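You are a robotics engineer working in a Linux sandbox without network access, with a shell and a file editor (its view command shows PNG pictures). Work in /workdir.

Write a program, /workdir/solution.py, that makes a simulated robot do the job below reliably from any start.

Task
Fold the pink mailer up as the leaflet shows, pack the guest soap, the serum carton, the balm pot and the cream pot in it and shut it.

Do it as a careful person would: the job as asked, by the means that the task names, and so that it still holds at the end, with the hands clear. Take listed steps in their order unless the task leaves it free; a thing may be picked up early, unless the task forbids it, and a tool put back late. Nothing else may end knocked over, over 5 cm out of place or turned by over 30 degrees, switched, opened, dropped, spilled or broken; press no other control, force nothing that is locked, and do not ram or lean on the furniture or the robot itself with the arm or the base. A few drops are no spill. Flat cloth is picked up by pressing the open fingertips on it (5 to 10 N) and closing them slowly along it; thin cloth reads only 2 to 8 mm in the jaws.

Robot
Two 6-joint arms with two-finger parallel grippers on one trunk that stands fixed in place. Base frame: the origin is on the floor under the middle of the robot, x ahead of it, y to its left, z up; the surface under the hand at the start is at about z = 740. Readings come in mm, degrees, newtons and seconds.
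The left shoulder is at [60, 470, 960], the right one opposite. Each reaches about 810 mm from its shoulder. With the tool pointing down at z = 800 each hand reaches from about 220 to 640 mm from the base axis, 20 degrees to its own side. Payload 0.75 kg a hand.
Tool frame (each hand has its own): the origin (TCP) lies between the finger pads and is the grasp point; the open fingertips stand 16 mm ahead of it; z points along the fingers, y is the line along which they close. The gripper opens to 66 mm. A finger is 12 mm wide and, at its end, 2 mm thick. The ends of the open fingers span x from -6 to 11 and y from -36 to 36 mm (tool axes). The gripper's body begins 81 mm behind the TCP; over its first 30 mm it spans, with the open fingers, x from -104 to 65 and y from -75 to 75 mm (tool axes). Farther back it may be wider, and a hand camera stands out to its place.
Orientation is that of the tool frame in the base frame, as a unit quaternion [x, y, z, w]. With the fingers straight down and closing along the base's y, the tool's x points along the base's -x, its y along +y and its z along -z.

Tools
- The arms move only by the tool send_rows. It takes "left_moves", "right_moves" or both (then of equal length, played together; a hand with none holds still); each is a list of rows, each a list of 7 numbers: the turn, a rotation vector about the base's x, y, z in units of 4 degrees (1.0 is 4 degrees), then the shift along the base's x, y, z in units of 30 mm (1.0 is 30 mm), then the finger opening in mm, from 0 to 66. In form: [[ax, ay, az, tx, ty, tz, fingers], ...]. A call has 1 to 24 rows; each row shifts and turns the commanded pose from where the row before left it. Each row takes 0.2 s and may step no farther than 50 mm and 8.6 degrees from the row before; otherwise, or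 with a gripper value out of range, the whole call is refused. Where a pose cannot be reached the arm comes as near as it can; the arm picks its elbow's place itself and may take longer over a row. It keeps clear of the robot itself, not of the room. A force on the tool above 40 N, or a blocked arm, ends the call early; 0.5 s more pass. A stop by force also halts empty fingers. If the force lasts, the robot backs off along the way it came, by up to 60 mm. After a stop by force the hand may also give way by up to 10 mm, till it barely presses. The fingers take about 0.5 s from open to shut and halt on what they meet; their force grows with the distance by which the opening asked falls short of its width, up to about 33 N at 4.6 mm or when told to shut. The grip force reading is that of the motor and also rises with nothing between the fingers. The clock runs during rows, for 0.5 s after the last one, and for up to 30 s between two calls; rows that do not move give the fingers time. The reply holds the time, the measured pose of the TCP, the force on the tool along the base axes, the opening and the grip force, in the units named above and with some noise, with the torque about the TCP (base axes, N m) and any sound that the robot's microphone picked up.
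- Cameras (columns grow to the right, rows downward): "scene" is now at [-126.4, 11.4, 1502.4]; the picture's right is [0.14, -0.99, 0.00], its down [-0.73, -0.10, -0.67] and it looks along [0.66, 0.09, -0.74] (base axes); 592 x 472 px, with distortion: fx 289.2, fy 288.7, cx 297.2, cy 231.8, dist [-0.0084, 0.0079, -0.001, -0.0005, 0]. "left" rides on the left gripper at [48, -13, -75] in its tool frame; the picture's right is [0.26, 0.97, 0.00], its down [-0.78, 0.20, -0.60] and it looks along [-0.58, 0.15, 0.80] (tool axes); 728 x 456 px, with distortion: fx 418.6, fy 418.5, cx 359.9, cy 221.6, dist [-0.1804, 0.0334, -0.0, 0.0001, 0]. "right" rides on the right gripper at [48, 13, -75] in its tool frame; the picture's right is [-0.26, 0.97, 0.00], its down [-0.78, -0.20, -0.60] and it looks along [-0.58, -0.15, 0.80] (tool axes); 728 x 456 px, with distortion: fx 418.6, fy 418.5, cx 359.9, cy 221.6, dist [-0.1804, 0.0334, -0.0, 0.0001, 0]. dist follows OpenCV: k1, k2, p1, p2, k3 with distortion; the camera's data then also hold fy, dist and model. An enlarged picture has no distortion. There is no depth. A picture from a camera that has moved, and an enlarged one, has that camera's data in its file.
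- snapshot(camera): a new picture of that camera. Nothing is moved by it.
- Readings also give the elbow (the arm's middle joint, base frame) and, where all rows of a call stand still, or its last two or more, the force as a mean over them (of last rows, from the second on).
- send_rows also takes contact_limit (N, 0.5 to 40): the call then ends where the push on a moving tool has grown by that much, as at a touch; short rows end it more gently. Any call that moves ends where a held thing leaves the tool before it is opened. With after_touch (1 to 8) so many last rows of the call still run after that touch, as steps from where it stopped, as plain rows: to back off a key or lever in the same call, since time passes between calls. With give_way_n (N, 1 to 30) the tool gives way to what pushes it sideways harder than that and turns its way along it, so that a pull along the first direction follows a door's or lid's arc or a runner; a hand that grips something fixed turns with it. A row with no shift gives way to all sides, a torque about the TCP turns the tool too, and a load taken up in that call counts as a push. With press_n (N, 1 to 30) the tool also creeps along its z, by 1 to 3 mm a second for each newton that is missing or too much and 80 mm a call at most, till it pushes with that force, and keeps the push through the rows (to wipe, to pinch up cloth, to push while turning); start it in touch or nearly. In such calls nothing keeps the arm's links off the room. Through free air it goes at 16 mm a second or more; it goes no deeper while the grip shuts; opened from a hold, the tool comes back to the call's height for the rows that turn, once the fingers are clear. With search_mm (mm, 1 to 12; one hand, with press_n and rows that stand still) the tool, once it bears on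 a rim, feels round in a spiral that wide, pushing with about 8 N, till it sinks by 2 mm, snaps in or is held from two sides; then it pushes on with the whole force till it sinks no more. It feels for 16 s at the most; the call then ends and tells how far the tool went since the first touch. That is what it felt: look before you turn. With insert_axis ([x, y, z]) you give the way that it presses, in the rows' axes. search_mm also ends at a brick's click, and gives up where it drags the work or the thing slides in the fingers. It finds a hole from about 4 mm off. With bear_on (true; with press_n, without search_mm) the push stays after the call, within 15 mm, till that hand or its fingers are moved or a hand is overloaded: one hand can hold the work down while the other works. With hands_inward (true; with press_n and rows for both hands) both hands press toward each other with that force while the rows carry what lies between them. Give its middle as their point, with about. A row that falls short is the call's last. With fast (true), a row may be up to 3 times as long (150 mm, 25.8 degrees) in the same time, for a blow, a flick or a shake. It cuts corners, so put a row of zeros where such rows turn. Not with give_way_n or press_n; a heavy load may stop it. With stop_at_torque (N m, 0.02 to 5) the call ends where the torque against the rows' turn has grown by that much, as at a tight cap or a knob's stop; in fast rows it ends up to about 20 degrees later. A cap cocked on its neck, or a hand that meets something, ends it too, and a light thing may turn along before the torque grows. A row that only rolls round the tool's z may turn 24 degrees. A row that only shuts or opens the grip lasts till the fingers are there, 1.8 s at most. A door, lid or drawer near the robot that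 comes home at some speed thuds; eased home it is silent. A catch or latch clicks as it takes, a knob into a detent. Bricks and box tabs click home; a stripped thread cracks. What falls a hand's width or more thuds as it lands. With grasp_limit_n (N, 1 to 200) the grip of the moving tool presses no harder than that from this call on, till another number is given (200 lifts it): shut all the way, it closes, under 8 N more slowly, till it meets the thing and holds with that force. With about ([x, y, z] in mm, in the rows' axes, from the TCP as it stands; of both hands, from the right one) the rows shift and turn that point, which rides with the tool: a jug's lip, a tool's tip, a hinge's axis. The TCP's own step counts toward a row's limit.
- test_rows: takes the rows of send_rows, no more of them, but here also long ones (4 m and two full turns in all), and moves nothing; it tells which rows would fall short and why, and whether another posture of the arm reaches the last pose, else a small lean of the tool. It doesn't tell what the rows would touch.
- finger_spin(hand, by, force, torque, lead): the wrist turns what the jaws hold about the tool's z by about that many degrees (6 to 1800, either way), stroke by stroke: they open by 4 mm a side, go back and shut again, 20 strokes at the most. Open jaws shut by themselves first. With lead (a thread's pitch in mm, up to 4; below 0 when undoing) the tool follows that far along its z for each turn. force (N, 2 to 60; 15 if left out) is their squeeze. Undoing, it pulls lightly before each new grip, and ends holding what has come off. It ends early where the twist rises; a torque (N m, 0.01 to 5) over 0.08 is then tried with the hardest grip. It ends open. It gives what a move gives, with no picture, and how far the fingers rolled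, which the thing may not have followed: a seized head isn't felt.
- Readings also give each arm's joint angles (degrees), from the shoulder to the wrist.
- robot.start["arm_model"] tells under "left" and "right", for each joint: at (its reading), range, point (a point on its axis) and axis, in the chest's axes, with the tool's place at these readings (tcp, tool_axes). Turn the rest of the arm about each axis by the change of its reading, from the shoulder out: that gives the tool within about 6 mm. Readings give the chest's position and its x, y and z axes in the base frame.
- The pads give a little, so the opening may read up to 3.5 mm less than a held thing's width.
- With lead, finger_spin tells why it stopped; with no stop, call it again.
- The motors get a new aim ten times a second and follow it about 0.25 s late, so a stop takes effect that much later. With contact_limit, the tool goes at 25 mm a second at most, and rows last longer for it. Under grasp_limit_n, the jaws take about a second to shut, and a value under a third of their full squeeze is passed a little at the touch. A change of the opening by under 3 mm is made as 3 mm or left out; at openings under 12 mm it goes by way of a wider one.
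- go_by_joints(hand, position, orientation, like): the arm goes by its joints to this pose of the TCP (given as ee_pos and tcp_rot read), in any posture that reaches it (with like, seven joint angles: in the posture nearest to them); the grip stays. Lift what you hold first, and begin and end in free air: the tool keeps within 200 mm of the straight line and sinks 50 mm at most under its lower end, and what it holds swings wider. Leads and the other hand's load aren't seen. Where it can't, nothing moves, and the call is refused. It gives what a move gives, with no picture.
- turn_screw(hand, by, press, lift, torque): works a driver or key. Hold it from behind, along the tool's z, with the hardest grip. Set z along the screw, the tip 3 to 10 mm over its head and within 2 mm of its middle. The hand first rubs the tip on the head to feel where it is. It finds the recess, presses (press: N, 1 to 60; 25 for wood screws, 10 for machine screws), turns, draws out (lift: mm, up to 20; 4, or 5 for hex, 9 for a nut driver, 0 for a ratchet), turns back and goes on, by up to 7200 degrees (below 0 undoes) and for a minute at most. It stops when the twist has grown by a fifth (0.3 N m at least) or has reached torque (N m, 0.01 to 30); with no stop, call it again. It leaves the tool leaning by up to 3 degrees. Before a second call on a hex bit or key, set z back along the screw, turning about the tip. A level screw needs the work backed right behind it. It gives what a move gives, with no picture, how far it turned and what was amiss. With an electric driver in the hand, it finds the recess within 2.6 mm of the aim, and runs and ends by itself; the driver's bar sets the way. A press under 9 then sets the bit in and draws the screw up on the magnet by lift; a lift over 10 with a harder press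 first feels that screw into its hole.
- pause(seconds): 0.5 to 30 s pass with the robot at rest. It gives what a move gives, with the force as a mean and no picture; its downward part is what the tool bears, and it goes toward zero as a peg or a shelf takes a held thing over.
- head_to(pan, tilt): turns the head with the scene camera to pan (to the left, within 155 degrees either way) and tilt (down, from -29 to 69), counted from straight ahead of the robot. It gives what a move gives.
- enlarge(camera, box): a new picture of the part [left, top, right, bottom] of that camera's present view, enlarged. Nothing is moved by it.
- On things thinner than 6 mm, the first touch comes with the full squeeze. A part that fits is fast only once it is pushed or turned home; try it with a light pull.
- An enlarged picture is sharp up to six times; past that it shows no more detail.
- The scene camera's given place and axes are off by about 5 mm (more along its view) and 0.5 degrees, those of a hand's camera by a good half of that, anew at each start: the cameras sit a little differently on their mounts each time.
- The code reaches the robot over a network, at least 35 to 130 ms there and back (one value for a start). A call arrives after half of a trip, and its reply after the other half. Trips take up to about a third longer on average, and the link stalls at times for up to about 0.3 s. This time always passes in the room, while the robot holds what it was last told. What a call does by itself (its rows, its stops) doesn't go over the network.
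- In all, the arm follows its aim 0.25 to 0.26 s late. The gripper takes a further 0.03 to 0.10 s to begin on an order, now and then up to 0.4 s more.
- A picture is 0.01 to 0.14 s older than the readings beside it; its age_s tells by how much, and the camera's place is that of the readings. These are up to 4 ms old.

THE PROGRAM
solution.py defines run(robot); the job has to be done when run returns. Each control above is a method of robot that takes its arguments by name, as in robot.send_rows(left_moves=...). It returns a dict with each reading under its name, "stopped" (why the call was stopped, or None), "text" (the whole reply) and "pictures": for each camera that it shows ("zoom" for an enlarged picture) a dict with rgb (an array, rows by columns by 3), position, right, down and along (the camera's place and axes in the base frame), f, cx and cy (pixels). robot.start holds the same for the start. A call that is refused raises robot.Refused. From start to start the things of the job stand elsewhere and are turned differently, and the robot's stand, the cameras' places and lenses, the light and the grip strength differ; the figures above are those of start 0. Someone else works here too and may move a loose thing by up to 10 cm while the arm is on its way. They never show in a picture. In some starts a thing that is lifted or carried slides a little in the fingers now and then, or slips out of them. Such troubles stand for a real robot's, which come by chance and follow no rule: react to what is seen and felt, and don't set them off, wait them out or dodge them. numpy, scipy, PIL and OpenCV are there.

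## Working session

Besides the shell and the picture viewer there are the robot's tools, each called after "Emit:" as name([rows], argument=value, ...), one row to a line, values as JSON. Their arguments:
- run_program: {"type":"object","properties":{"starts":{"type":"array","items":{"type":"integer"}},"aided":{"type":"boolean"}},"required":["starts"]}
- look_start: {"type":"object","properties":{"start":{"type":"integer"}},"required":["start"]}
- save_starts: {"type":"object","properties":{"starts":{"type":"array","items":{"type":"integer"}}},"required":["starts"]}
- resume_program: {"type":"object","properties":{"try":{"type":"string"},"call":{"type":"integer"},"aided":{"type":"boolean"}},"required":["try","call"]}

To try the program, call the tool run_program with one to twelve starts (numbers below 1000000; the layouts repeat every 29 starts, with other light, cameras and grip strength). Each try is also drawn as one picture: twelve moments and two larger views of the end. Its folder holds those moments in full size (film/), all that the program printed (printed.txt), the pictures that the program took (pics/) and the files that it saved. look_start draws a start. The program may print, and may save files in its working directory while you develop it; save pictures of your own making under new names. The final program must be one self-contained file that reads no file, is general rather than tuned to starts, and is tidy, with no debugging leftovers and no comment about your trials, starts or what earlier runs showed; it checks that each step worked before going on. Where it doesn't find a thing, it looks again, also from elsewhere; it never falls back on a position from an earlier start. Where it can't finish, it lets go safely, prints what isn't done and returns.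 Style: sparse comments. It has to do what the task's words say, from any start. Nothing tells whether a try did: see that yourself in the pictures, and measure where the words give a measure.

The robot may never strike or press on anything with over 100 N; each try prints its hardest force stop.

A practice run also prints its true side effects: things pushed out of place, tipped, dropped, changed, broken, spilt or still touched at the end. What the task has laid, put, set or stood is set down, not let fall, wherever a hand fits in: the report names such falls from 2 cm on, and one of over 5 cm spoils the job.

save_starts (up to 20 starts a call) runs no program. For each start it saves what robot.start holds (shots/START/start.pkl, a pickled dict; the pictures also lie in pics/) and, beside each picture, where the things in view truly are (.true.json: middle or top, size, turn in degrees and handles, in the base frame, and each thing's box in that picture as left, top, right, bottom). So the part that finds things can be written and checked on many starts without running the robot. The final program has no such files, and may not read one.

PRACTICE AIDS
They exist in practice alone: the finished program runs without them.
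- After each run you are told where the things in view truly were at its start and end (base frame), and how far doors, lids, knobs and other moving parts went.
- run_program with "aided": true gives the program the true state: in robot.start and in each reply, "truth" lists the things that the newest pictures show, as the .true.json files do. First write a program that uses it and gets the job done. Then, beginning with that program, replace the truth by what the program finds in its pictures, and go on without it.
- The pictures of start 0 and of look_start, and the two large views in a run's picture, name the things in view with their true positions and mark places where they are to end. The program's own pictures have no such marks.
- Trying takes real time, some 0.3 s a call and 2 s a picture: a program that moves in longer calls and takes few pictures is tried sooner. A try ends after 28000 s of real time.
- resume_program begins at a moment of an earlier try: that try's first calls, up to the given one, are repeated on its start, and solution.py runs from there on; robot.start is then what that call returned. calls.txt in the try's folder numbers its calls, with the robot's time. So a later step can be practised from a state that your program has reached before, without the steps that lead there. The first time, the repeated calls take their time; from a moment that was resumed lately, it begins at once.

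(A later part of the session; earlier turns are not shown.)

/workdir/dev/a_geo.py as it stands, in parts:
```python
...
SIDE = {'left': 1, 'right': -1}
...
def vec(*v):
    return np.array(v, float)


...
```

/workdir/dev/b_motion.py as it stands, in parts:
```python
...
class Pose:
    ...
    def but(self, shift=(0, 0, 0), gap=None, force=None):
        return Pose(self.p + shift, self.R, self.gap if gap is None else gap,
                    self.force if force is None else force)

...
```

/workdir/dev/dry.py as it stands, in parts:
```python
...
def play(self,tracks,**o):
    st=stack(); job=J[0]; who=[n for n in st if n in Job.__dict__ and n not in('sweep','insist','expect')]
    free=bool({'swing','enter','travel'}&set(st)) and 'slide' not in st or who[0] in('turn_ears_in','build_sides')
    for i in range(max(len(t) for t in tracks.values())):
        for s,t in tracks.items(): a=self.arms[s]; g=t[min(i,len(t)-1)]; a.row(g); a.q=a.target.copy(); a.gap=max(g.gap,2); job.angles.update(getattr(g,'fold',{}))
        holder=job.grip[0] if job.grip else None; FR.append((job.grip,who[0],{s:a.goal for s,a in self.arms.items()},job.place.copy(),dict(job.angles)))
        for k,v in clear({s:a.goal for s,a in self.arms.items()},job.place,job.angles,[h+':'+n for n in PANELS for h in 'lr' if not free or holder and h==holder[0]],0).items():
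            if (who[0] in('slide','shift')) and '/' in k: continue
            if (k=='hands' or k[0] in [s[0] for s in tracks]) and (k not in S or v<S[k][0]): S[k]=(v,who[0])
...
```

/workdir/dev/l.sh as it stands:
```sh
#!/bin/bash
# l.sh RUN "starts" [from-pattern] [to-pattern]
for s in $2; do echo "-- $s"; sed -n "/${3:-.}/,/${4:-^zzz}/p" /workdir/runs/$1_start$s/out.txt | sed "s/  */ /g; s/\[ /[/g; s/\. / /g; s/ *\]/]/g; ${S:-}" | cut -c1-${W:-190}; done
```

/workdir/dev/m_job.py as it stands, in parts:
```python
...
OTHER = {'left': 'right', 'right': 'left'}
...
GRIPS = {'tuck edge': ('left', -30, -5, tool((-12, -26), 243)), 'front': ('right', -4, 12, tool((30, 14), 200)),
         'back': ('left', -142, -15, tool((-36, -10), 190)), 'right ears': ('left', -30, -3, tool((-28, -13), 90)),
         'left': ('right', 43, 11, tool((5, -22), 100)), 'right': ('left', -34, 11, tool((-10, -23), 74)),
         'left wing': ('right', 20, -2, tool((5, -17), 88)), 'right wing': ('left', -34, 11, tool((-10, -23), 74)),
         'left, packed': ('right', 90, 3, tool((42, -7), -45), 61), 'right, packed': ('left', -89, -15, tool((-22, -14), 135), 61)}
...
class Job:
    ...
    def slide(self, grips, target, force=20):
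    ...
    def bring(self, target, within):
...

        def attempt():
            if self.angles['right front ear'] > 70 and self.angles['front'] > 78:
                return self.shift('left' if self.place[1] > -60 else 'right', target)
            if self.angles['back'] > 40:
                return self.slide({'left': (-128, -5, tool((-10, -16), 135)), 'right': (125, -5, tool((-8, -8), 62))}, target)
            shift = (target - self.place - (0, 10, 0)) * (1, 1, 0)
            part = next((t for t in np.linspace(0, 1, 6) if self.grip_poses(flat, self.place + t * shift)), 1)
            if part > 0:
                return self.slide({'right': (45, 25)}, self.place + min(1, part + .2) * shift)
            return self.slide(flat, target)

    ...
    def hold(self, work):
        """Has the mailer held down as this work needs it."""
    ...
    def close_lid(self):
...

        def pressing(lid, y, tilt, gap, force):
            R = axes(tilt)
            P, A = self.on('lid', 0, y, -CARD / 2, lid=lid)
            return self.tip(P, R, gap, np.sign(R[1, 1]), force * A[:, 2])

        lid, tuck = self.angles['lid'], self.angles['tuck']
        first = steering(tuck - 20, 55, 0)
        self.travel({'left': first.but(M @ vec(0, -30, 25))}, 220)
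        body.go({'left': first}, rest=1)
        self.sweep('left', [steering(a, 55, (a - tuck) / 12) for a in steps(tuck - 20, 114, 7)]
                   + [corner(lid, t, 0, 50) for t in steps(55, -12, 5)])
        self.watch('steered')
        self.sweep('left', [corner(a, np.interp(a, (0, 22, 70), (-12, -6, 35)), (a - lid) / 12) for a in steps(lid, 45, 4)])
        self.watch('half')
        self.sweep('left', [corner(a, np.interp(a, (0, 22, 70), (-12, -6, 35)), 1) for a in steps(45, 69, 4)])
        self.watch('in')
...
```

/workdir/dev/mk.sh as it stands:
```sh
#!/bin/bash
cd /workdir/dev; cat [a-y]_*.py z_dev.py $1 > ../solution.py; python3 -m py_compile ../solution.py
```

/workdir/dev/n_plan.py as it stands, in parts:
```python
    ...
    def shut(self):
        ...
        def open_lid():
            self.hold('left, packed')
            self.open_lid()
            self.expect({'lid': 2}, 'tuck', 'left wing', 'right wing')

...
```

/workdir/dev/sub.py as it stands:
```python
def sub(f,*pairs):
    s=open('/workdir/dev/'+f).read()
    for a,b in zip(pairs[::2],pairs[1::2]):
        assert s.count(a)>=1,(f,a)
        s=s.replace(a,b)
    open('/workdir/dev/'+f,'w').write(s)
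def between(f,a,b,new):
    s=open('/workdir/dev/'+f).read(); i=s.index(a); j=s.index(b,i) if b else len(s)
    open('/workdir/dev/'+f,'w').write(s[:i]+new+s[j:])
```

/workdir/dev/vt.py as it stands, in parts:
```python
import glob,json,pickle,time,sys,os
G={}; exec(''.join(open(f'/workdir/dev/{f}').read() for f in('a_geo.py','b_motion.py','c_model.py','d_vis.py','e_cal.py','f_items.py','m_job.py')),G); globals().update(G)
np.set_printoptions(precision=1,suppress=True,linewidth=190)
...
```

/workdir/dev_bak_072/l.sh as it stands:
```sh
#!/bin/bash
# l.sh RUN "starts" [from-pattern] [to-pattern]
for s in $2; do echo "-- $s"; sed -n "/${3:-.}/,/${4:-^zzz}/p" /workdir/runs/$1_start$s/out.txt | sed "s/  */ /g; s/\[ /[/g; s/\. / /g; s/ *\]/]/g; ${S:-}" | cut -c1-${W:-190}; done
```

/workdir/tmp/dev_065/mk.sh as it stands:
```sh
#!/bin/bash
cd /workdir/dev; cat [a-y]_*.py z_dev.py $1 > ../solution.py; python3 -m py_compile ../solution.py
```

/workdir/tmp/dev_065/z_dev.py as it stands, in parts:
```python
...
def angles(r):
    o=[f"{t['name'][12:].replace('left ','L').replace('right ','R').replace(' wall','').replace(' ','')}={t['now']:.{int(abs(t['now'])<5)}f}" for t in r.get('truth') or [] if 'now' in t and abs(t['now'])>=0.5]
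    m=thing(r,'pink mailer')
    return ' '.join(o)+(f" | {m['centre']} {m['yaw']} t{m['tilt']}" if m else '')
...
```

```bash
cd /workdir/dev && sed -i "s/n not in('sweep','insist','expect')\]$/n not in('sweep','insist','expect')]+['top']/" dry.py && export OMP_NUM_THREADS=1; python3 dry.py 'job.angles.update({k.replace("_"," "):v for k,v in BOX.items()}); job.place=ACROSS.copy(); job.turn_wings_in(); body.swing(PARK); job.shut(); print("retry"); job.angles.update({"lid":45,"tuck":58,"left wing":70,"right wing":70}); job.place+=(10,-30,0); job.shut()' 6
```

```text
shut None | l.rail/tuck=-1@close_lid l.f+/tuck=0@shut l.f+/left wing=6@shut
retry
clamp/shift/attempt ('left', 'wall') | l.rail/lid=-1@clamp l.rail/left wing=0@clamp l.rail/tuck=1@clamp l.f+/left wing=1@enter l.f+/lid=2@enter l.f+/tuck=2@enter
hold/open_lid/shut ('right', 'left, packed') | l.rail/lid=-0@let_go l.rail/left wing=0@let_go l.rail/tuck=1@let_go l.f+/tuck=2@withdraw
shut None | l.f+/tuck=-1@shut l.f-/tuck=-1@travel l.rail/tuck=0@close_lid l.cube/tuck=6@close_lid
```

```bash
cd /workdir/dev && python3 - <<'E'
from sub import *
sub('m_job.py',"first.but(M @ vec(0, -30, 25))}, 220)","first.but(M @ vec(0, -30, 25))}, 240)",
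"""        def attempt():
            if self.angles['right front ear']""","""        def attempt():
            if self.angles['left wing'] > 60:
                return self.slide({s: GRIPS[OTHER[s] + ', packed'][1:] for s in SIDE}, target)
            if self.angles['right front ear']""")
sub('n_plan.py',"            self.hold('left, packed')\n","            self.site = self.place\n            self.hold('left, packed')\n")
E
export OMP_NUM_THREADS=1; python3 dry.py 'job.angles.update({k.replace("_"," "):v for k,v in BOX.items()}); job.place=PACK.copy(); job.angles.update({"lid":45,"tuck":58,"left wing":70,"right wing":70}); job.place+=(-20,-20,0); job.shut()' 6; ./mk.sh e2.py
```

```text
shut None | l.f+/tuck=-1@shut l.rail/tuck=0@close_lid l.cube/tuck=6@close_lid
```

Emit:
run_program(starts=[1,20,2,3,4,6,7,28], aided=true)

```text
start 1: the program crashed; ended at 900 s after 474 calls; force stops 0; side effects: none; picture: runs/073_start1/film.png
truly, at the start (base frame, mm): pink mailer middle [284.0, -92.0, 741.0], turned -72.0 degrees; guest soap middle [330.0, 366.0, 758.0], turned -91.0 degrees; pink mailer inside top [288.0, -91.0, 743.0], turned -72.0 degrees; serum carton middle [420.0, 271.0, 759.0], turned -100.0 degrees; balm pot middle [324.0, 273.0, 757.0], turned -85.0 degrees; cream pot middle [426.0, 361.0, 759.0], turned -107.0 degrees; pink mailer left outer wall middle [246.0, 24.0, 741.0], turned to -0.0 degrees (shut 90.0, open 0.0); pink mailer left back ear middle [328.0, 43.0, 741.0], turned to 0.0 degrees (shut 90.0, open 0.0); pink mailer left wall top middle [236.0, 55.0, 741.0], turned to 0.0 degrees (shut 90.0, open 0.0); pink mailer left inner wall middle [226.0, 85.0, 741.0], turned to 0.0 degrees (shut 90.0, open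 0.0); pink mailer back wall middle [365.0, -65.0, 741.0], turned to -0.0 degrees (shut 90.0, open 0.0); pink mailer left lid wing middle [414.0, 59.0, 741.0], turned to 0.0 degrees (shut 90.0, open 0.0); pink mailer front wall middle [203.0, -118.0, 741.0], turned to 0.0 degrees (shut 90.0, open 0.0); pink mailer lid middle [445.0, -39.0, 741.0], turned to -0.0 degrees (shut 90.0, open 0.0); pink mailer right back ear middle [399.0, -175.0, 741.0], turned to 0.0 degrees (shut 90.0, open 0.0); pink mailer right outer wall middle [322.0, -208.0, 741.0], turned to -0.0 degrees (shut 90.0, open 0.0)
truly, at the end (base frame, mm): pink mailer middle [357.0, -22.0, 741.0], turned -98.0 degrees; guest soap middle [349.0, -64.0, 753.0], turned -8.0 degrees; pink mailer inside top [361.0, -23.0, 743.0], turned -98.0 degrees; serum carton middle [357.0, -25.0, 754.0], turned 173.0 degrees; balm pot middle [385.0, 14.0, 752.0], turned 103.0 degrees; cream pot middle [345.0, 20.0, 754.0], turned -79.0 degrees; orange cloth middle [344.0, -523.0, 765.0], its own corners [[430.0, -498.0, 745.0], [412.0, -568.0, 745.0], [378.0, -565.0, 750.0], [283.0, -440.0, 745.0]], 26% lying open; cloth tray middle [360.0, -525.0, 752.0], turned -90.0 degrees; sample board middle [374.0, 317.0, 744.0], turned -95.0 degrees; mailer leaflet middle [617.0, 306.0, 873.0], turned -94.0 degrees; pink mailer right lid wing middle [384.0, -107.0, 856.0], turned to 94.7 degrees (shut 90.0, open 0.0); pink mailer right wall top middle [345.0, -112.0, 800.0], turned to 87.6 degrees (shut 90.0, open 0.0); pink mailer right outer wall middle [344.0, -115.0, 771.0], turned to 89.5 degrees (shut 90.0, open 0.0); pink mailer tuck flap middle [418.0, -31.0, 935.0], turned to 1.0 degrees (shut 90.0, open 0.0);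 pink mailer right inner wall middle [345.0, -108.0, 771.0], turned to 91.7 degrees (shut 90.0, open 0.0)
truly, parts that move: pink mailer left outer wall turns from 90 (shut) to 0 (open) degrees: -0 at the start, -0.1 to 90.5 on the way, 89.5 at the end; pink mailer left back ear turns from 90 (shut) to 0 (open) degrees: 0 at the start, -55.5 to 172 on the way, 89.5 at the end; pink mailer left wall top turns from 90 (shut) to 0 (open) degrees: 0 at the start, 0 to 99.2 on the way, 88.2 at the end; pink mailer left inner wall turns from 90 (shut) to 0 (open) degrees: 0 at the start, 0 to 110.8 on the way, 91.1 at the end; pink mailer back wall turns from 90 (shut) to 0 (open) degrees: -0 at the start, -0 to 157 on the way, 89.3 at the end; pink mailer left lid wing turns from 90 (shut) to 0 (open) degrees: 0 at the start, 0 to 172 on the way, 94.7 at the end; pink mailer front wall turns from 90 (shut) to 0 (open) degrees: 0 at the start, 0 to 159.2 on the way, 90.2 at the end; pink mailer lid turns from 90 (shut) to 0 (open) degrees: -0 at the start, -5 to 13.6 on the way, -1.1 at the end
Traceback (most recent call last):
  File "solution.py", line 1761, in run
    job.carry_out(stage)
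    ~~~~~~~~~~~~~^^^^^^^
  File "solution.py", line 1556, in carry_out
    return stage()
  File "solution.py", line 1709, in pack
    return ck(self, 'packed')
  File "solution.py", line 1825, in ck
    pickle.dump(d,open(f'ck_{tag}.pkl','wb')); note('==',tag,'call',CALLS[0],'t',LAST.get('t'))
    ~~~~~~~~~~~^^^^^^^^^^^^^^^^^^^^^^^^^^^^^^
_pickle.PicklingError: Can't pickle <class '<run_path>.Pose'>: import of module '<run_path>' failed

start 20: the program crashed; ended at 917 s after 480 calls; force stops 0; side effects: none; picture: runs/073_start20/film.png
truly, at the start (base frame, mm): pink mailer middle [411.0, -124.0, 741.0], turned -116.0 degrees; guest soap middle [392.0, 300.0, 758.0], turned -98.0 degrees; pink mailer inside top [414.0, -126.0, 743.0], turned -116.0 degrees; serum carton middle [469.0, 194.0, 759.0], turned -107.0 degrees; balm pot middle [374.0, 209.0, 757.0], turned -92.0 degrees; cream pot middle [486.0, 283.0, 759.0], turned -114.0 degrees; pink mailer front wall middle [334.0, -88.0, 741.0], turned to 0.0 degrees (shut 90.0, open 0.0); pink mailer left front ear middle [384.0, 15.0, 741.0], turned to -0.0 degrees (shut 90.0, open 0.0); sample board middle [429.0, 246.0, 744.0], turned -102.0 degrees; pink mailer left outer wall middle [464.0, -14.0, 741.0], turned to -0.0 degrees (shut 90.0, open 0.0); pink mailer left wall top middle [478.0, 15.0, 741.0], turned to 0.0 degrees (shut 90.0, open 0.0); pink mailer right front ear middle [285.0, -192.0, 741.0], turned to -0.0 degrees (shut 90.0, open 0.0); pink mailer left inner wall middle [491.0, 44.0, 741.0], turned to 0.0 degrees (shut 90.0, open 0.0); pink mailer back wall middle [488.0, -161.0, 741.0], turned to -0.0 degrees (shut 90.0, open 0.0); pink mailer right outer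 wall middle [358.0, -235.0, 741.0], turned to -0.0 degrees (shut 90.0, open 0.0); pink mailer left back ear middle [536.0, -57.0, 741.0], turned to 0.0 degrees (shut 90.0, open 0.0)
truly, at the end (base frame, mm): pink mailer middle [360.0, -24.0, 741.0], turned -97.0 degrees; guest soap middle [351.0, -65.0, 753.0], turned 173.0 degrees; pink mailer inside top [364.0, -25.0, 743.0], turned -97.0 degrees; serum carton middle [360.0, -28.0, 754.0], turned 173.0 degrees; balm pot middle [384.0, 11.0, 752.0], turned -81.0 degrees; cream pot middle [344.0, 19.0, 754.0], turned -86.0 degrees; orange cloth middle [444.0, -573.0, 765.0], its own corners [[530.0, -548.0, 745.0], [512.0, -618.0, 745.0], [478.0, -615.0, 750.0], [383.0, -490.0, 745.0]], 26% lying open; cloth tray middle [460.0, -575.0, 752.0], turned -90.0 degrees; sample board middle [429.0, 246.0, 744.0], turned -102.0 degrees; pink mailer right lid wing middle [387.0, -108.0, 856.0], turned to 94.5 degrees (shut 90.0, open 0.0); pink mailer right wall top middle [349.0, -114.0, 800.0], turned to 88.3 degrees (shut 90.0, open 0.0); pink mailer right outer wall middle [348.0, -117.0, 771.0], turned to 89.5 degrees (shut 90.0, open 0.0); pink mailer tuck flap middle [420.0, -31.0, 935.0], turned to 1.0 degrees (shut 90.0, open 0.0); pink mailer right inner wall middle [349.0, -110.0, 771.0], turned to 91.0 degrees (shut 90.0, open 0.0)
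truly, parts that move: pink mailer front wall turns from 90 (shut) to 0 (open) degrees: 0 at the start, 0 to 159.3 on the way, 90 at the end; pink mailer left front ear turns from 90 (shut) to 0 (open) degrees: -0 at the start, -72 to 172 on the way, 89.5 at the end; pink mailer left outer wall turns from 90 (shut) to 0 (open) degrees: -0 at the start, -0 to 90.5 on the way, 89.5 at the end; pink mailer left wall top turns from 90 (shut) to 0 (open) degrees: 0 at the start, 0 to 97.7 on the way, 87.5 at the end; pink mailer right front ear turns from 90 (shut) to 0 (open) degrees: -0 at the start, -72 to 157.8 on the way, 89.5 at the end; pink mailer left inner wall turns from 90 (shut) to 0 (open) degrees: 0 at the start, 0 to 110.9 on the way, 91.8 at the end; pink mailer back wall turns from 90 (shut) to 0 (open) degrees: -0 at the start, -0 to 156.7 on the way, 89.3 at the end; pink mailer right outer wall turns from 90 (shut) to 0 (open) degrees: -0 at the start, -0 to 90.5 on the way, 89.5 at the end
Traceback (most recent call last):
  File "solution.py", line 1761, in run
    job.carry_out(stage)
    ~~~~~~~~~~~~~^^^^^^^
  File "solution.py", line 1556, in carry_out
    return stage()
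  File "solution.py", line 1709, in pack
    return ck(self, 'packed')
  File "solution.py", line 1825, in ck
    pickle.dump(d,open(f'ck_{tag}.pkl','wb')); note('==',tag,'call',CALLS[0],'t',LAST.get('t'))
    ~~~~~~~~~~~^^^^^^^^^^^^^^^^^^^^^^^^^^^^^^
_pickle.PicklingError: Can't pickle <class '<run_path>.Pose'>: import of module '<run_path>' failed

start 2: the program crashed; ended at 893 s after 483 calls; force stops 0; side effects: none; picture: runs/073_start2/film.png
truly, at the start (base frame, mm): pink mailer middle [330.0, -135.0, 741.0], turned -88.0 degrees; guest soap middle [408.0, 217.0, 758.0], turned 80.0 degrees; pink mailer inside top [334.0, -135.0, 743.0], turned -88.0 degrees; serum carton middle [334.0, 325.0, 759.0], turned 71.0 degrees; balm pot middle [429.0, 307.0, 757.0], turned 86.0 degrees; cream pot middle [314.0, 237.0, 759.0], turned 64.0 degrees; pink mailer left front ear middle [242.0, -23.0, 741.0], turned to -0.0 degrees (shut 90.0, open 0.0); pink mailer left outer wall middle [326.0, -13.0, 741.0], turned to -0.0 degrees (shut 90.0, open 0.0); pink mailer left wall top middle [325.0, 20.0, 741.0], turned to 0.0 degrees (shut 90.0, open 0.0); pink mailer left inner wall middle [324.0, 51.0, 741.0], turned to 0.0 degrees (shut 90.0, open 0.0); pink mailer front wall middle [244.0, -138.0, 741.0], turned to 0.0 degrees (shut 90.0, open 0.0); pink mailer left back ear middle [410.0, -18.0, 741.0], turned to 0.0 degrees (shut 90.0, open 0.0); pink mailer back wall middle [415.0, -132.0, 741.0], turned to -0.0 degrees (shut 90.0, open 0.0); pink mailer left lid wing middle [497.0, -26.0, 741.0], turned to 0.0 degrees (shut 90.0, open 0.0); pink mailer right front ear middle [249.0, -253.0, 741.0], turned to -0.0 degrees (shut 90.0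, open 0.0); pink mailer right outer wall middle [334.0, -258.0, 741.0], turned to -0.0 degrees (shut 90.0, open 0.0)
truly, at the end (base frame, mm): pink mailer middle [362.0, -58.0, 741.0], turned -92.0 degrees; guest soap middle [359.0, -102.0, 753.0], turned -2.0 degrees; pink mailer inside top [366.0, -58.0, 743.0], turned -92.0 degrees; serum carton middle [365.0, -65.0, 754.0], turned -3.0 degrees; balm pot middle [386.0, -17.0, 752.0], turned 92.0 degrees; cream pot middle [344.0, -16.0, 754.0], turned -130.0 degrees; orange cloth middle [394.0, -574.0, 765.0], its own corners [[480.0, -548.0, 745.0], [462.0, -618.0, 745.0], [428.0, -615.0, 750.0], [333.0, -490.0, 745.0]], 26% lying open; cloth tray middle [410.0, -575.0, 752.0], turned -90.0 degrees; sample board middle [372.0, 272.0, 744.0], turned 76.0 degrees; pink mailer right lid wing middle [396.0, -140.0, 856.0], turned to 94.3 degrees (shut 90.0, open 0.0); pink mailer right wall top middle [359.0, -148.0, 800.0], turned to 86.0 degrees (shut 90.0, open 0.0); pink mailer right outer wall middle [358.0, -151.0, 771.0], turned to 89.5 degrees (shut 90.0, open 0.0); pink mailer tuck flap middle [422.0, -60.0, 935.0], turned to 1.0 degrees (shut 90.0, open 0.0); pink mailer right front ear middle [327.0, -146.0, 769.0], turned to 89.5 degrees (shut 90.0, open 0.0); pink mailer right inner wall middle [359.0, -144.0, 771.0], turned to 93.3 degrees (shut 90.0, open 0.0)
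truly, parts that move: pink mailer left front ear turns from 90 (shut) to 0 (open) degrees: -0 at the start, -70.6 to 172 on the way, 89.5 at the end; pink mailer left outer wall turns from 90 (shut) to 0 (open) degrees: -0 at the start, -0.1 to 90.5 on the way, 89.5 at the end; pink mailer left wall top turns from 90 (shut) to 0 (open) degrees: 0 at the start, 0 to 98.9 on the way, 87.6 at the end; pink mailer left inner wall turns from 90 (shut) to 0 (open) degrees: 0 at the start, 0 to 110.5 on the way, 91.7 at the end; pink mailer front wall turns from 90 (shut) to 0 (open) degrees: 0 at the start, 0 to 158.8 on the way, 90.1 at the end; pink mailer left back ear turns from 90 (shut) to 0 (open) degrees: 0 at the start, -55 to 172 on the way, 89.5 at the end; pink mailer back wall turns from 90 (shut) to 0 (open) degrees: -0 at the start, -0 to 156.9 on the way, 89.4 at the end; pink mailer left lid wing turns from 90 (shut) to 0 (open) degrees: 0 at the start, 0 to 172 on the way, 94.4 at the end
Traceback (most recent call last):
  File "solution.py", line 1761, in run
    job.carry_out(stage)
    ~~~~~~~~~~~~~^^^^^^^
  File "solution.py", line 1556, in carry_out
    return stage()
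  File "solution.py", line 1709, in pack
    return ck(self, 'packed')
  File "solution.py", line 1825, in ck
    pickle.dump(d,open(f'ck_{tag}.pkl','wb')); note('==',tag,'call',CALLS[0],'t',LAST.get('t'))
    ~~~~~~~~~~~^^^^^^^^^^^^^^^^^^^^^^^^^^^^^^
_pickle.PicklingError: Can't pickle <class '<run_path>.Pose'>: import of module '<run_path>' failed

start 3: the program crashed; ended at 883 s after 490 calls; force stops 0; side effects: none; picture: runs/073_start3/film.png
truly, at the start (base frame, mm): pink mailer middle [360.0, -47.0, 741.0], turned -75.0 degrees; guest soap middle [314.0, 436.0, 758.0], turned -95.0 degrees; pink mailer inside top [364.0, -46.0, 743.0], turned -75.0 degrees; serum carton middle [396.0, 335.0, 759.0], turned -104.0 degrees; balm pot middle [301.0, 344.0, 757.0], turned -89.0 degrees; cream pot middle [409.0, 424.0, 759.0], turned -111.0 degrees; pink mailer left front ear middle [249.0, 42.0, 741.0], turned to -0.0 degrees (shut 90.0, open 0.0); pink mailer left outer wall middle [328.0, 71.0, 741.0], turned to -0.0 degrees (shut 90.0, open 0.0); pink mailer left wall top middle [319.0, 102.0, 741.0], turned to 0.0 degrees (shut 90.0, open 0.0); pink mailer left inner wall middle [311.0, 133.0, 741.0], turned to 0.0 degrees (shut 90.0, open 0.0); pink mailer front wall middle [278.0, -69.0, 741.0], turned to 0.0 degrees (shut 90.0, open 0.0); pink mailer left back ear middle [411.0, 86.0, 741.0], turned to 0.0 degrees (shut 90.0, open 0.0); pink mailer back wall middle [443.0, -24.0, 741.0], turned to -0.0 degrees (shut 90.0, open 0.0); pink mailer left lid wing middle [497.0, 98.0, 741.0], turned to 0.0 degrees (shut 90.0, open 0.0); pink mailer right front ear middle [309.0, -180.0, 741.0], turned to -0.0 degrees (shut 90.0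, open 0.0); pink mailer right outer wall middle [393.0, -165.0, 741.0], turned to -0.0 degrees (shut 90.0, open 0.0)
truly, at the end (base frame, mm): pink mailer middle [360.0, -18.0, 741.0], turned -98.0 degrees; guest soap middle [355.0, -60.0, 753.0], turned -8.0 degrees; pink mailer inside top [364.0, -19.0, 743.0], turned -98.0 degrees; serum carton middle [361.0, -23.0, 754.0], turned 172.0 degrees; balm pot middle [391.0, 16.0, 752.0], turned 86.0 degrees; cream pot middle [347.0, 23.0, 754.0], turned -154.0 degrees; orange cloth middle [394.0, -524.0, 765.0], its own corners [[480.0, -498.0, 745.0], [462.0, -568.0, 745.0], [428.0, -565.0, 750.0], [333.0, -440.0, 745.0]], 26% lying open; sample board middle [354.0, 384.0, 744.0], turned -99.0 degrees; cloth tray middle [410.0, -525.0, 752.0], turned -90.0 degrees; pink mailer right lid wing middle [387.0, -103.0, 856.0], turned to 94.6 degrees (shut 90.0, open 0.0); pink mailer right wall top middle [348.0, -107.0, 800.0], turned to 85.0 degrees (shut 90.0, open 0.0); pink mailer right outer wall middle [348.0, -111.0, 771.0], turned to 89.5 degrees (shut 90.0, open 0.0); pink mailer tuck flap middle [421.0, -26.0, 935.0], turned to 1.0 degrees (shut 90.0, open 0.0); mailer leaflet middle [695.0, 308.0, 873.0], turned -86.0 degrees
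truly, parts that move: pink mailer left front ear turns from 90 (shut) to 0 (open) degrees: -0 at the start, -71.4 to 172 on the way, 89.5 at the end; pink mailer left outer wall turns from 90 (shut) to 0 (open) degrees: -0 at the start, -0.1 to 90.5 on the way, 89.5 at the end; pink mailer left wall top turns from 90 (shut) to 0 (open) degrees: 0 at the start, 0 to 99 on the way, 88.2 at the end; pink mailer left inner wall turns from 90 (shut) to 0 (open) degrees: 0 at the start, 0 to 110.3 on the way, 91.1 at the end; pink mailer front wall turns from 90 (shut) to 0 (open) degrees: 0 at the start, 0 to 159 on the way, 90 at the end; pink mailer left back ear turns from 90 (shut) to 0 (open) degrees: 0 at the start, -49.5 to 172 on the way, 89.5 at the end; pink mailer back wall turns from 90 (shut) to 0 (open) degrees: -0 at the start, -0 to 155.2 on the way, 89.3 at the end; pink mailer left lid wing turns from 90 (shut) to 0 (open) degrees: 0 at the start, 0 to 172 on the way, 94.6 at the end
Traceback (most recent call last):
  File "solution.py", line 1761, in run
    job.carry_out(stage)
    ~~~~~~~~~~~~~^^^^^^^
  File "solution.py", line 1556, in carry_out
    return stage()
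  File "solution.py", line 1709, in pack
    return ck(self, 'packed')
  File "solution.py", line 1825, in ck
    pickle.dump(d,open(f'ck_{tag}.pkl','wb')); note('==',tag,'call',CALLS[0],'t',LAST.get('t'))
    ~~~~~~~~~~~^^^^^^^^^^^^^^^^^^^^^^^^^^^^^^
_pickle.PicklingError: Can't pickle <class '<run_path>.Pose'>: import of module '<run_path>' failed

start 4: the program ran to its end; ended at 851 s after 507 calls; force stops 0; side effects: none; picture: runs/073_start4/film.png
truly, at the start (base frame, mm): pink mailer middle [333.0, -45.0, 741.0], turned -89.0 degrees; guest soap middle [359.0, 366.0, 758.0], turned 179.0 degrees; pink mailer inside top [337.0, -45.0, 743.0], turned -89.0 degrees; serum carton middle [263.0, 277.0, 759.0], turned 170.0 degrees; balm pot middle [266.0, 373.0, 757.0], turned -175.0 degrees; cream pot middle [353.0, 270.0, 759.0], turned 163.0 degrees; pink mailer front wall middle [248.0, -47.0, 741.0], turned to 0.0 degrees (shut 90.0, open 0.0); pink mailer left front ear middle [248.0, 68.0, 741.0], turned to -0.0 degrees (shut 90.0, open 0.0); pink mailer left outer wall middle [332.0, 77.0, 741.0], turned to -0.0 degrees (shut 90.0, open 0.0); pink mailer left wall top middle [331.0, 109.0, 741.0], turned to 0.0 degrees (shut 90.0, open 0.0); pink mailer left inner wall middle [331.0, 141.0, 741.0], turned to 0.0 degrees (shut 90.0, open 0.0); pink mailer left back ear middle [416.0, 70.0, 741.0], turned to 0.0 degrees (shut 90.0, open 0.0); pink mailer back wall middle [419.0, -44.0, 741.0], turned to -0.0 degrees (shut 90.0, open 0.0); pink mailer right front ear middle [251.0, -161.0, 741.0], turned to -0.0 degrees (shut 90.0, open 0.0); pink mailer right outer wall middle [335.0, -168.0, 741.0], turned to -0.0 degrees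 (shut 90.0, open 0.0); mailer leaflet middle [562.0, 364.0, 873.0], turned -96.0 degrees
truly, at the end (base frame, mm): pink mailer middle [350.0, -20.0, 741.0], turned -96.0 degrees; guest soap middle [345.0, -63.0, 753.0], turned 173.0 degrees; pink mailer inside top [354.0, -20.0, 743.0], turned -96.0 degrees; serum carton middle [349.0, -21.0, 754.0], turned -5.0 degrees; balm pot middle [266.0, 373.0, 757.0], turned -175.0 degrees; cream pot middle [332.0, 24.0, 754.0], turned 118.0 degrees; orange cloth middle [290.0, -475.0, 765.0], its own corners [[376.0, -449.0, 745.0], [359.0, -519.0, 745.0], [325.0, -517.0, 750.0], [229.0, -393.0, 745.0]], 27% lying open; cloth tray middle [306.0, -477.0, 752.0], turned -89.0 degrees; mailer leaflet middle [565.0, 365.0, 873.0], turned -95.0 degrees; sample board middle [309.0, 322.0, 744.0], turned 175.0 degrees; pink mailer right lid wing middle [379.0, -104.0, 856.0], turned to 94.2 degrees (shut 90.0, open 0.0); pink mailer right wall top middle [340.0, -110.0, 800.0], turned to 88.3 degrees (shut 90.0, open 0.0); pink mailer right outer wall middle [339.0, -113.0, 771.0], turned to 89.5 degrees (shut 90.0, open 0.0); pink mailer left lid wing middle [397.0, 55.0, 856.0], turned to 94.5 degrees (shut 90.0, open 0.0)
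truly, parts that move: pink mailer front wall turns from 90 (shut) to 0 (open) degrees: 0 at the start, 0 to 159.5 on the way, 89.6 at the end; pink mailer left front ear turns from 90 (shut) to 0 (open) degrees: -0 at the start, -72.5 to 172 on the way, 89.5 at the end; pink mailer left outer wall turns from 90 (shut) to 0 (open) degrees: -0 at the start, -0.1 to 90.5 on the way, 89.5 at the end; pink mailer left wall top turns from 90 (shut) to 0 (open) degrees: 0 at the start, 0 to 98.9 on the way, 86 at the end; pink mailer left inner wall turns from 90 (shut) to 0 (open) degrees: 0 at the start, 0 to 110.8 on the way, 93.3 at the end; pink mailer left back ear turns from 90 (shut) to 0 (open) degrees: 0 at the start, -56.7 to 172 on the way, 89.5 at the end; pink mailer back wall turns from 90 (shut) to 0 (open) degrees: -0 at the start, -0 to 157.5 on the way, 89.2 at the end; pink mailer right front ear turns from 90 (shut) to 0 (open) degrees: -0 at the start, -72.5 to 157.8 on the way, 89.5 at the end
Gave up: the balm pot is not to be seen. Not done: packing, shutting the lid.

start 6: the program crashed; ended at 873 s after 469 calls; force stops 0; side effects: none; picture: runs/073_start6/film.png
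truly, at the start (base frame, mm): pink mailer middle [320.0, -144.0, 741.0], turned -104.0 degrees; guest soap middle [327.0, 274.0, 758.0], turned -34.0 degrees; pink mailer inside top [324.0, -145.0, 743.0], turned -104.0 degrees; serum carton middle [456.0, 299.0, 759.0], turned -43.0 degrees; balm pot middle [402.0, 219.0, 757.0], turned -28.0 degrees; cream pot middle [383.0, 352.0, 759.0], turned -50.0 degrees; sample board middle [392.0, 284.0, 744.0], turned -38.0 degrees; pink mailer left outer wall middle [349.0, -25.0, 741.0], turned to -0.0 degrees (shut 90.0, open 0.0); pink mailer left wall top middle [357.0, 7.0, 741.0], turned to 0.0 degrees (shut 90.0, open 0.0); pink mailer left inner wall middle [365.0, 38.0, 741.0], turned to 0.0 degrees (shut 90.0, open 0.0); pink mailer left back ear middle [429.0, -52.0, 741.0], turned to 0.0 degrees (shut 90.0, open 0.0); pink mailer left front ear middle [266.0, -12.0, 741.0], turned to -0.0 degrees (shut 90.0, open 0.0); pink mailer back wall middle [403.0, -164.0, 741.0], turned to -0.0 degrees (shut 90.0, open 0.0); pink mailer front wall middle [237.0, -123.0, 741.0], turned to 0.0 degrees (shut 90.0, open 0.0); pink mailer left lid wing middle [510.0, -84.0, 741.0], turned to 0.0 degrees (shut 90.0, open 0.0); mailer leaflet middle [650.0, 275.0, 873.0], turned -90.0 degrees
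truly, at the end (base frame, mm): pink mailer middle [358.0, -20.0, 741.0], turned -98.0 degrees; guest soap middle [352.0, -61.0, 753.0], turned 173.0 degrees; pink mailer inside top [362.0, -21.0, 743.0], turned -98.0 degrees; serum carton middle [357.0, -24.0, 754.0], turned -6.0 degrees; balm pot middle [387.0, 18.0, 752.0], turned -26.0 degrees; cream pot middle [342.0, 24.0, 754.0], turned -24.0 degrees; orange cloth middle [344.0, -573.0, 765.0], its own corners [[430.0, -548.0, 745.0], [412.0, -618.0, 745.0], [378.0, -615.0, 750.0], [283.0, -490.0, 745.0]], 26% lying open; cloth tray middle [360.0, -575.0, 752.0], turned -90.0 degrees; sample board middle [392.0, 284.0, 744.0], turned -38.0 degrees; pink mailer right lid wing middle [385.0, -105.0, 856.0], turned to 94.6 degrees (shut 90.0, open 0.0); pink mailer right wall top middle [346.0, -109.0, 800.0], turned to 88.2 degrees (shut 90.0, open 0.0); mailer leaflet middle [650.0, 275.0, 873.0], turned -90.0 degrees; pink mailer right outer wall middle [345.0, -113.0, 771.0], turned to 89.5 degrees (shut 90.0, open 0.0); pink mailer tuck flap middle [419.0, -28.0, 935.0], turned to 1.0 degrees (shut 90.0, open 0.0); pink mailer right inner wall middle [346.0, -106.0, 771.0], turned to 91.0 degrees (shut 90.0, open 0.0)
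truly, parts that move: pink mailer left outer wall turns from 90 (shut) to 0 (open) degrees: -0 at the start, -0 to 90.5 on the way, 89.5 at the end; pink mailer left wall top turns from 90 (shut) to 0 (open) degrees: 0 at the start, -0.2 to 99.2 on the way, 88.1 at the end; pink mailer left inner wall turns from 90 (shut) to 0 (open) degrees: 0 at the start, 0 to 110 on the way, 91.2 at the end; pink mailer left back ear turns from 90 (shut) to 0 (open) degrees: 0 at the start, -60.6 to 172 on the way, 89.5 at the end; pink mailer left front ear turns from 90 (shut) to 0 (open) degrees: -0 at the start, -70.3 to 172 on the way, 89.5 at the end; pink mailer back wall turns from 90 (shut) to 0 (open) degrees: -0 at the start, -0 to 158.6 on the way, 89.3 at the end; pink mailer front wall turns from 90 (shut) to 0 (open) degrees: 0 at the start, 0 to 158.7 on the way, 90 at the end; pink mailer left lid wing turns from 90 (shut) to 0 (open) degrees: 0 at the start, 0 to 172 on the way, 94.6 at the end
Traceback (most recent call last):
  File "solution.py", line 1761, in run
    job.carry_out(stage)
    ~~~~~~~~~~~~~^^^^^^^
  File "solution.py", line 1556, in carry_out
    return stage()
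  File "solution.py", line 1709, in pack
    return ck(self, 'packed')
  File "solution.py", line 1825, in ck
    pickle.dump(d,open(f'ck_{tag}.pkl','wb')); note('==',tag,'call',CALLS[0],'t',LAST.get('t'))
    ~~~~~~~~~~~^^^^^^^^^^^^^^^^^^^^^^^^^^^^^^
_pickle.PicklingError: Can't pickle <class '<run_path>.Pose'>: import of module '<run_path>' failed

start 7: the program ran to its end; ended at 887 s after 498 calls; force stops 0; side effects: none; picture: runs/073_start7/film.png
truly, at the start (base frame, mm): pink mailer middle [313.0, -15.0, 741.0], turned -106.0 degrees; guest soap middle [340.0, 302.0, 758.0], turned 77.0 degrees; pink mailer inside top [317.0, -16.0, 743.0], turned -106.0 degrees; serum carton middle [271.0, 413.0, 759.0], turned 68.0 degrees; balm pot middle [365.0, 391.0, 757.0], turned 83.0 degrees; cream pot middle [247.0, 326.0, 759.0], turned 61.0 degrees; mailer leaflet middle [591.0, 363.0, 873.0], turned -91.0 degrees; sample board middle [307.0, 358.0, 744.0], turned 73.0 degrees; pink mailer front wall middle [231.0, 9.0, 741.0], turned to 0.0 degrees (shut 90.0, open 0.0); pink mailer left front ear middle [264.0, 119.0, 741.0], turned to -0.0 degrees (shut 90.0, open 0.0); pink mailer left outer wall middle [347.0, 103.0, 741.0], turned to -0.0 degrees (shut 90.0, open 0.0); pink mailer back wall middle [395.0, -39.0, 741.0], turned to -0.0 degrees (shut 90.0, open 0.0); pink mailer left wall top middle [356.0, 134.0, 741.0], turned to 0.0 degrees (shut 90.0, open 0.0); pink mailer right outer wall middle [279.0, -132.0, 741.0], turned to -0.0 degrees (shut 90.0, open 0.0); pink mailer left back ear middle [426.0, 72.0, 741.0], turned to 0.0 degrees (shut 90.0, open 0.0); pink mailer left inner wall middle [365.0, 165.0, 741.0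], turned to 0.0 degrees (shut 90.0, open 0.0)
truly, at the end (base frame, mm): pink mailer middle [354.0, -23.0, 741.0], turned -98.0 degrees; guest soap middle [348.0, -65.0, 753.0], turned -8.0 degrees; pink mailer inside top [358.0, -24.0, 743.0], turned -98.0 degrees; serum carton middle [354.0, -25.0, 754.0], turned 173.0 degrees; balm pot middle [365.0, 391.0, 757.0], turned 83.0 degrees; cream pot middle [338.0, 23.0, 754.0], turned -154.0 degrees; orange cloth middle [294.0, -473.0, 765.0], its own corners [[380.0, -448.0, 745.0], [362.0, -518.0, 745.0], [328.0, -515.0, 750.0], [233.0, -390.0, 745.0]], 26% lying open; cloth tray middle [310.0, -475.0, 752.0], turned -90.0 degrees; sample board middle [307.0, 359.0, 744.0], turned 73.0 degrees; mailer leaflet middle [591.0, 363.0, 873.0], turned -91.0 degrees; pink mailer right lid wing middle [380.0, -108.0, 856.0], turned to 94.3 degrees (shut 90.0, open 0.0); pink mailer right wall top middle [342.0, -112.0, 800.0], turned to 86.8 degrees (shut 90.0, open 0.0); pink mailer right outer wall middle [341.0, -116.0, 771.0], turned to 89.5 degrees (shut 90.0, open 0.0); pink mailer tuck flap middle [414.0, -31.0, 935.0], turned to 1.0 degrees (shut 90.0, open 0.0); pink mailer right inner wall middle [342.0, -109.0, 771.0], turned to 92.5 degrees (shut 90.0, open 0.0)
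truly, parts that move: pink mailer front wall turns from 90 (shut) to 0 (open) degrees: 0 at the start, 0 to 159.4 on the way, 90 at the end; pink mailer left front ear turns from 90 (shut) to 0 (open) degrees: -0 at the start, -72.4 to 172 on the way, 89.5 at the end; pink mailer left outer wall turns from 90 (shut) to 0 (open) degrees: -0 at the start, -0.1 to 90.5 on the way, 89.5 at the end; pink mailer back wall turns from 90 (shut) to 0 (open) degrees: -0 at the start, -0 to 158.4 on the way, 89.3 at the end; pink mailer left wall top turns from 90 (shut) to 0 (open) degrees: 0 at the start, 0 to 98.1 on the way, 86.5 at the end; pink mailer right outer wall turns from 90 (shut) to 0 (open) degrees: -0 at the start, -0.1 to 90.5 on the way, 89.5 at the end; pink mailer left back ear turns from 90 (shut) to 0 (open) degrees: 0 at the start, -59.7 to 171.2 on the way, 89.5 at the end; pink mailer left inner wall turns from 90 (shut) to 0 (open) degrees: 0 at the start, 0 to 109.9 on the way, 92.8 at the end
Gave up: the balm pot is not to be seen. Not done: packing, shutting the lid.

start 28: the program crashed; ended at 904 s after 495 calls; force stops 0; side effects: none; picture: runs/073_start28/film.png
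truly, at the start (base frame, mm): pink mailer middle [437.0, -247.0, 741.0], turned -103.0 degrees; guest soap middle [567.0, 224.0, 758.0], turned 166.0 degrees; pink mailer inside top [441.0, -248.0, 743.0], turned -103.0 degrees; serum carton middle [455.0, 157.0, 759.0], turned 157.0 degrees; balm pot middle [478.0, 250.0, 757.0], turned 172.0 degrees; cream pot middle [541.0, 132.0, 759.0], turned 150.0 degrees; pink mailer front wall middle [354.0, -228.0, 741.0], turned to 0.0 degrees (shut 90.0, open 0.0); pink mailer left outer wall middle [465.0, -128.0, 741.0], turned to -0.0 degrees (shut 90.0, open 0.0); pink mailer left front ear middle [382.0, -116.0, 741.0], turned to -0.0 degrees (shut 90.0, open 0.0); pink mailer back wall middle [521.0, -267.0, 741.0], turned to -0.0 degrees (shut 90.0, open 0.0); pink mailer left wall top middle [473.0, -97.0, 741.0], turned to 0.0 degrees (shut 90.0, open 0.0); pink mailer left back ear middle [546.0, -155.0, 741.0], turned to 0.0 degrees (shut 90.0, open 0.0); pink mailer right front ear middle [329.0, -340.0, 741.0], turned to -0.0 degrees (shut 90.0, open 0.0); pink mailer left inner wall middle [480.0, -66.0, 741.0], turned to 0.0 degrees (shut 90.0, open 0.0); pink mailer right outer wall middle [409.0, -367.0, 741.0], turned to -0.0 degrees (shut 90.0, open 0.0); pink mailer right back ear middle [493.0, -378.0, 741.0], turned to 0.0 degrees (shut 90.0, open 0.0)
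truly, at the end (base frame, mm): pink mailer middle [354.0, -26.0, 741.0], turned -98.0 degrees; guest soap middle [347.0, -71.0, 753.0], turned 172.0 degrees; pink mailer inside top [358.0, -27.0, 743.0], turned -98.0 degrees; serum carton middle [356.0, -32.0, 754.0], turned 170.0 degrees; balm pot middle [385.0, 14.0, 752.0], turned 177.0 degrees; cream pot middle [340.0, 19.0, 754.0], turned 103.0 degrees; pink mailer right lid wing middle [379.0, -111.0, 856.0], turned to 94.6 degrees (shut 90.0, open 0.0); pink mailer right wall top middle [340.0, -115.0, 800.0], turned to 88.3 degrees (shut 90.0, open 0.0); orange cloth middle [494.0, -724.0, 765.0], its own corners [[580.0, -698.0, 745.0], [562.0, -768.0, 745.0], [528.0, -765.0, 750.0], [433.0, -640.0, 745.0]], 26% lying open; pink mailer right outer wall middle [340.0, -119.0, 771.0], turned to 89.5 degrees (shut 90.0, open 0.0); sample board middle [510.0, 192.0, 744.0], turned 162.0 degrees; pink mailer tuck flap middle [414.0, -35.0, 935.0], turned to 1.0 degrees (shut 90.0, open 0.0); pink mailer right inner wall middle [341.0, -112.0, 771.0], turned to 91.0 degrees (shut 90.0, open 0.0)
truly, parts that move: pink mailer front wall turns from 90 (shut) to 0 (open) degrees: 0 at the start, 0 to 159.4 on the way, 89.5 at the end; pink mailer left outer wall turns from 90 (shut) to 0 (open) degrees: -0 at the start, -0.1 to 90.5 on the way, 89.5 at the end; pink mailer left front ear turns from 90 (shut) to 0 (open) degrees: -0 at the start, -72.3 to 166.3 on the way, 89.5 at the end; pink mailer back wall turns from 90 (shut) to 0 (open) degrees: -0 at the start, -0 to 155.9 on the way, 89.3 at the end; pink mailer left wall top turns from 90 (shut) to 0 (open) degrees: 0 at the start, 0 to 98.9 on the way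, 88.7 at the end; pink mailer left back ear turns from 90 (shut) to 0 (open) degrees: 0 at the start, -51.5 to 172 on the way, 89.5 at the end; pink mailer right front ear turns from 90 (shut) to 0 (open) degrees: -0 at the start, -72.3 to 150.4 on the way, 89.5 at the end; pink mailer left inner wall turns from 90 (shut) to 0 (open) degrees: 0 at the start, 0 to 110.7 on the way, 90.6 at the end
Traceback (most recent call last):
  File "solution.py", line 1761, in run
    job.carry_out(stage)
    ~~~~~~~~~~~~~^^^^^^^
  File "solution.py", line 1556, in carry_out
    return stage()
  File "solution.py", line 1709, in pack
    return ck(self, 'packed')
  File "solution.py", line 1825, in ck
    pickle.dump(d,open(f'ck_{tag}.pkl','wb')); note('==',tag,'call',CALLS[0],'t',LAST.get('t'))
    ~~~~~~~~~~~^^^^^^^^^^^^^^^^^^^^^^^^^^^^^^
_pickle.PicklingError: Can't pickle <class '<run_path>.Pose'>: import of module '<run_path>' failed
```

```bash
cd /workdir/dev && python3 -c "
from sub import *
sub('z_dev.py',\"not in('body','eye','fit')\",\"not in('body','eye','fit','taken_from')\")"; grep -H -E "STOPPED|FAILED|LOST" ../runs/073_*/out.txt | cut -c9-120 | uniq -c; W=150 ./l.sh 073 "2" "== wings"; W=170 ./l.sh 073 "4 7" "== wings" | grep -E "^--|survey|hover" | head -20; for s in 1 20 3 6 28; do grep -A1 " put " ../runs/073_start$s/out.txt | grep -o "l:m.*" | tr '\n' ' '; echo; done
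```

```text
      1 073_start2/out.txt:STOPPED stopped in row 7 (left hand): the held thing left the tool; the commanded pose is now
      5 073_start4/out.txt:STOPPED the balm pot is not to be seen
      1 073_start4/out.txt:FAILED the balm pot is not to be seen
      5 073_start7/out.txt:STOPPED the balm pot is not to be seen
      1 073_start7/out.txt:FAILED the balm pot is not to be seen
-- 2
== wings call 363 t 693.5
365 pack [357 -19 -98] e[3 -0.2 1] 211-4 lid=0 Lwing=96/95 Rwing=95/94 
 guest[-241, 19, 18]y-2t0 serum[-337, -71, 19]y-11t0 balm [-333, 26, 17]y4t0 cream[-247, -77, 19]y-18t0
366 survey guest[413, 216, 80, 748]e[4.9 -0.8 0.2]r23 serum[338, 324, 71, 748]e[4.3 -1.4 0.2]r23 balm [433, 307, 36, 748]e[4 -0.4 -0]r28 cream[319, 23
370 hover guest soap [-0.5 0.1 -0.6] e[4.4 -0.7 -0.4]
 gap 37.5 [-0.6 -0.1 -2.7]
379 put [357 -19 -98] e[4.8 -0.1 0.2] 210-4 
380 >> stopped in row 7 (left hand): the held thing left the tool; the commanded pose is now the measured one
STOPPED stopped in row 7 (left hand): the held thing left the tool; the commanded pose is now the measured one
391 carry_out [357 -19 -97] e[3.9 -0.3 0.5] 190-1 fr=90 bk=88 lid=0 tuck=2~4 LfrE=90 LbkE=90 Louter=90 Ltop=90 Linner=90 Lwing=95/95 RfrE=90 RbkE=90/9
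393 pack [357 -19 -97] e[4.9 -0.2 -0.2] 192-2 lid=0 Lwing=95 Rwing=95/94 
 guest[-115, -41, 10]y-88t0 serum[-339, -60, 19]y-12t0 balm [-333, 36, 17]y3t0 cream[-249, -69, 19]y-19t0
394 survey guest[330, 102, 2, 740]e[4.5 1.8 6.6]r24 serum[338, 324, 71, 748]e[4.2 -1.4 0.2]r23 balm [433, 307, 36, 748]e[4 -0.4 -0]r28 cream[319, 237,
399 hover guest soap [0.5 -1.6 -7] e[5 0.3 -0.4]
 gap 37.5 [0.2 0.9 -0.7]
410 put [365 -53 -92] e[4.9 -0.5 0.2] 232-0 
 gap 37.7 l:m[0 -1 0]F[-4 -3 5]g38
422 hover serum carton [0.6 0.7 -0.6] e[4.8 -0.6 -0.4]
 gap 21.4 [-1.2 -0.6 -1.3]
431 put [364 -54 -92] e[4.7 -0.5 -0.4] 222-1 
 gap 21.4 l:m[0 1 -1]F[1 1 2]g21
442 hover balm pot [0.1 0.6 12] e[4.1 0.2 -0]
 gap 38.9 [0.4 1.2 0]
451 put [365 -54 -92] e[5.1 -0.6 -0.1] 221-1 
 gap 38.6 l:m[1 1 4]F[-5 -4 6]g39
464 hover cream pot [0 0.5 0] e[4.9 0 -0]
 gap 36.3 [0.2 1 -1.8]
474 put [367 -58 -93] e[4.8 -0.6 -0.2] 225-1 
 gap 36.3 l:m[0 0 0]F[1 0 2]g36
483 pack [367 -58 -93] e[4.9 -0.6 -0.2] 218-6 lid=2 tuck=5/1 Lwing=95 Rwing=104/94 
 guest[44, -1, 13]y-89t0 serum[7, 3, 14]y90t0 balm [-42, 22, 12]y5t0 cream[-41, -20, 14]y-37t0
-- 4
371 survey guest[367, 363, -1, 748]e[7.7 -2.6 -0.4]r23 serum[270, 275, 169, 748]e[7 -2.3 -1.2]r30 cream[360, 268, 0, 748]e[6.6 -2.4 0]r24
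377 hover guest soap [-1 0.6 -0.2] e[6.7 -2 -0.6]
402 hover serum carton [-0.9 0.2 0] e[6 -2.1 -1.2]
425 hover cream pot None 
429 survey cream[359, 346, 36, 748]e[7.9 -2.6 0]r24
433 hover cream pot [-0.6 0.9 -24] e[7.3 -1.7 0]
457 survey
468 survey
479 survey
490 survey
501 survey
-- 7
375 survey guest[338, 303, 78, 748]e[-1.6 1 1]r23 serum[268, 413, 69, 748]e[-3.1 0.2 1]r29 cream[245, 327, 0, 748]e[-1.6 0.8 -0]r19
379 hover guest soap [-1.3 0.7 0] e[-2.9 1.7 1]
401 hover serum carton [-1.4 0.9 -0.6] e[-4.5 1 0.4]
424 hover cream pot [-1.9 0.7 12] e[-3.5 1.5 -0]
448 survey
459 survey
470 survey
l:m[-1  0  1]F[-1 -2  6]g37 l:m[-2  0 -1]F[-2 -1  3]g21 l:m[1 3 8]F[-4 -4 10]g39 l:m[0 0 1]F[0 1 0]g37 
l:m[-2 -1  0]F[-1 -2  4]g37 l:m[-2  1 -2]F[0 0 0]g21 l:m[ 5  4 13]F[-6 -6 14]g39 l:m[ 0 -1 -2]F[0 0 3]g36 
l:m[-1  2  3]F[-2  0  4]g38 l:m[-2 -1  0]F[-1 -1  4]g21 l:m[2 2 9]F[-2 -4 10]g39 l:m[1 1 1]F[-1 -1  4]g36 
l:m[-1  1  0]F[-2 -1  4]g38 l:m[ 0  0 -1]F[-1 -1  2]g21 l:m[4 2 9]F[-4 -4 10]g39 l:m[ 0 -1  0]F[-3 -3  6]g36 
l:m[2 1 5]F[ 0 -1  5]g37 l:m[-2 -1  0]F[-2 -1  3]g21 l:m[-1  2  3]F[-4 -3  7]g39 l:m[-3  0 -3]F[0 0 0]g36 
```

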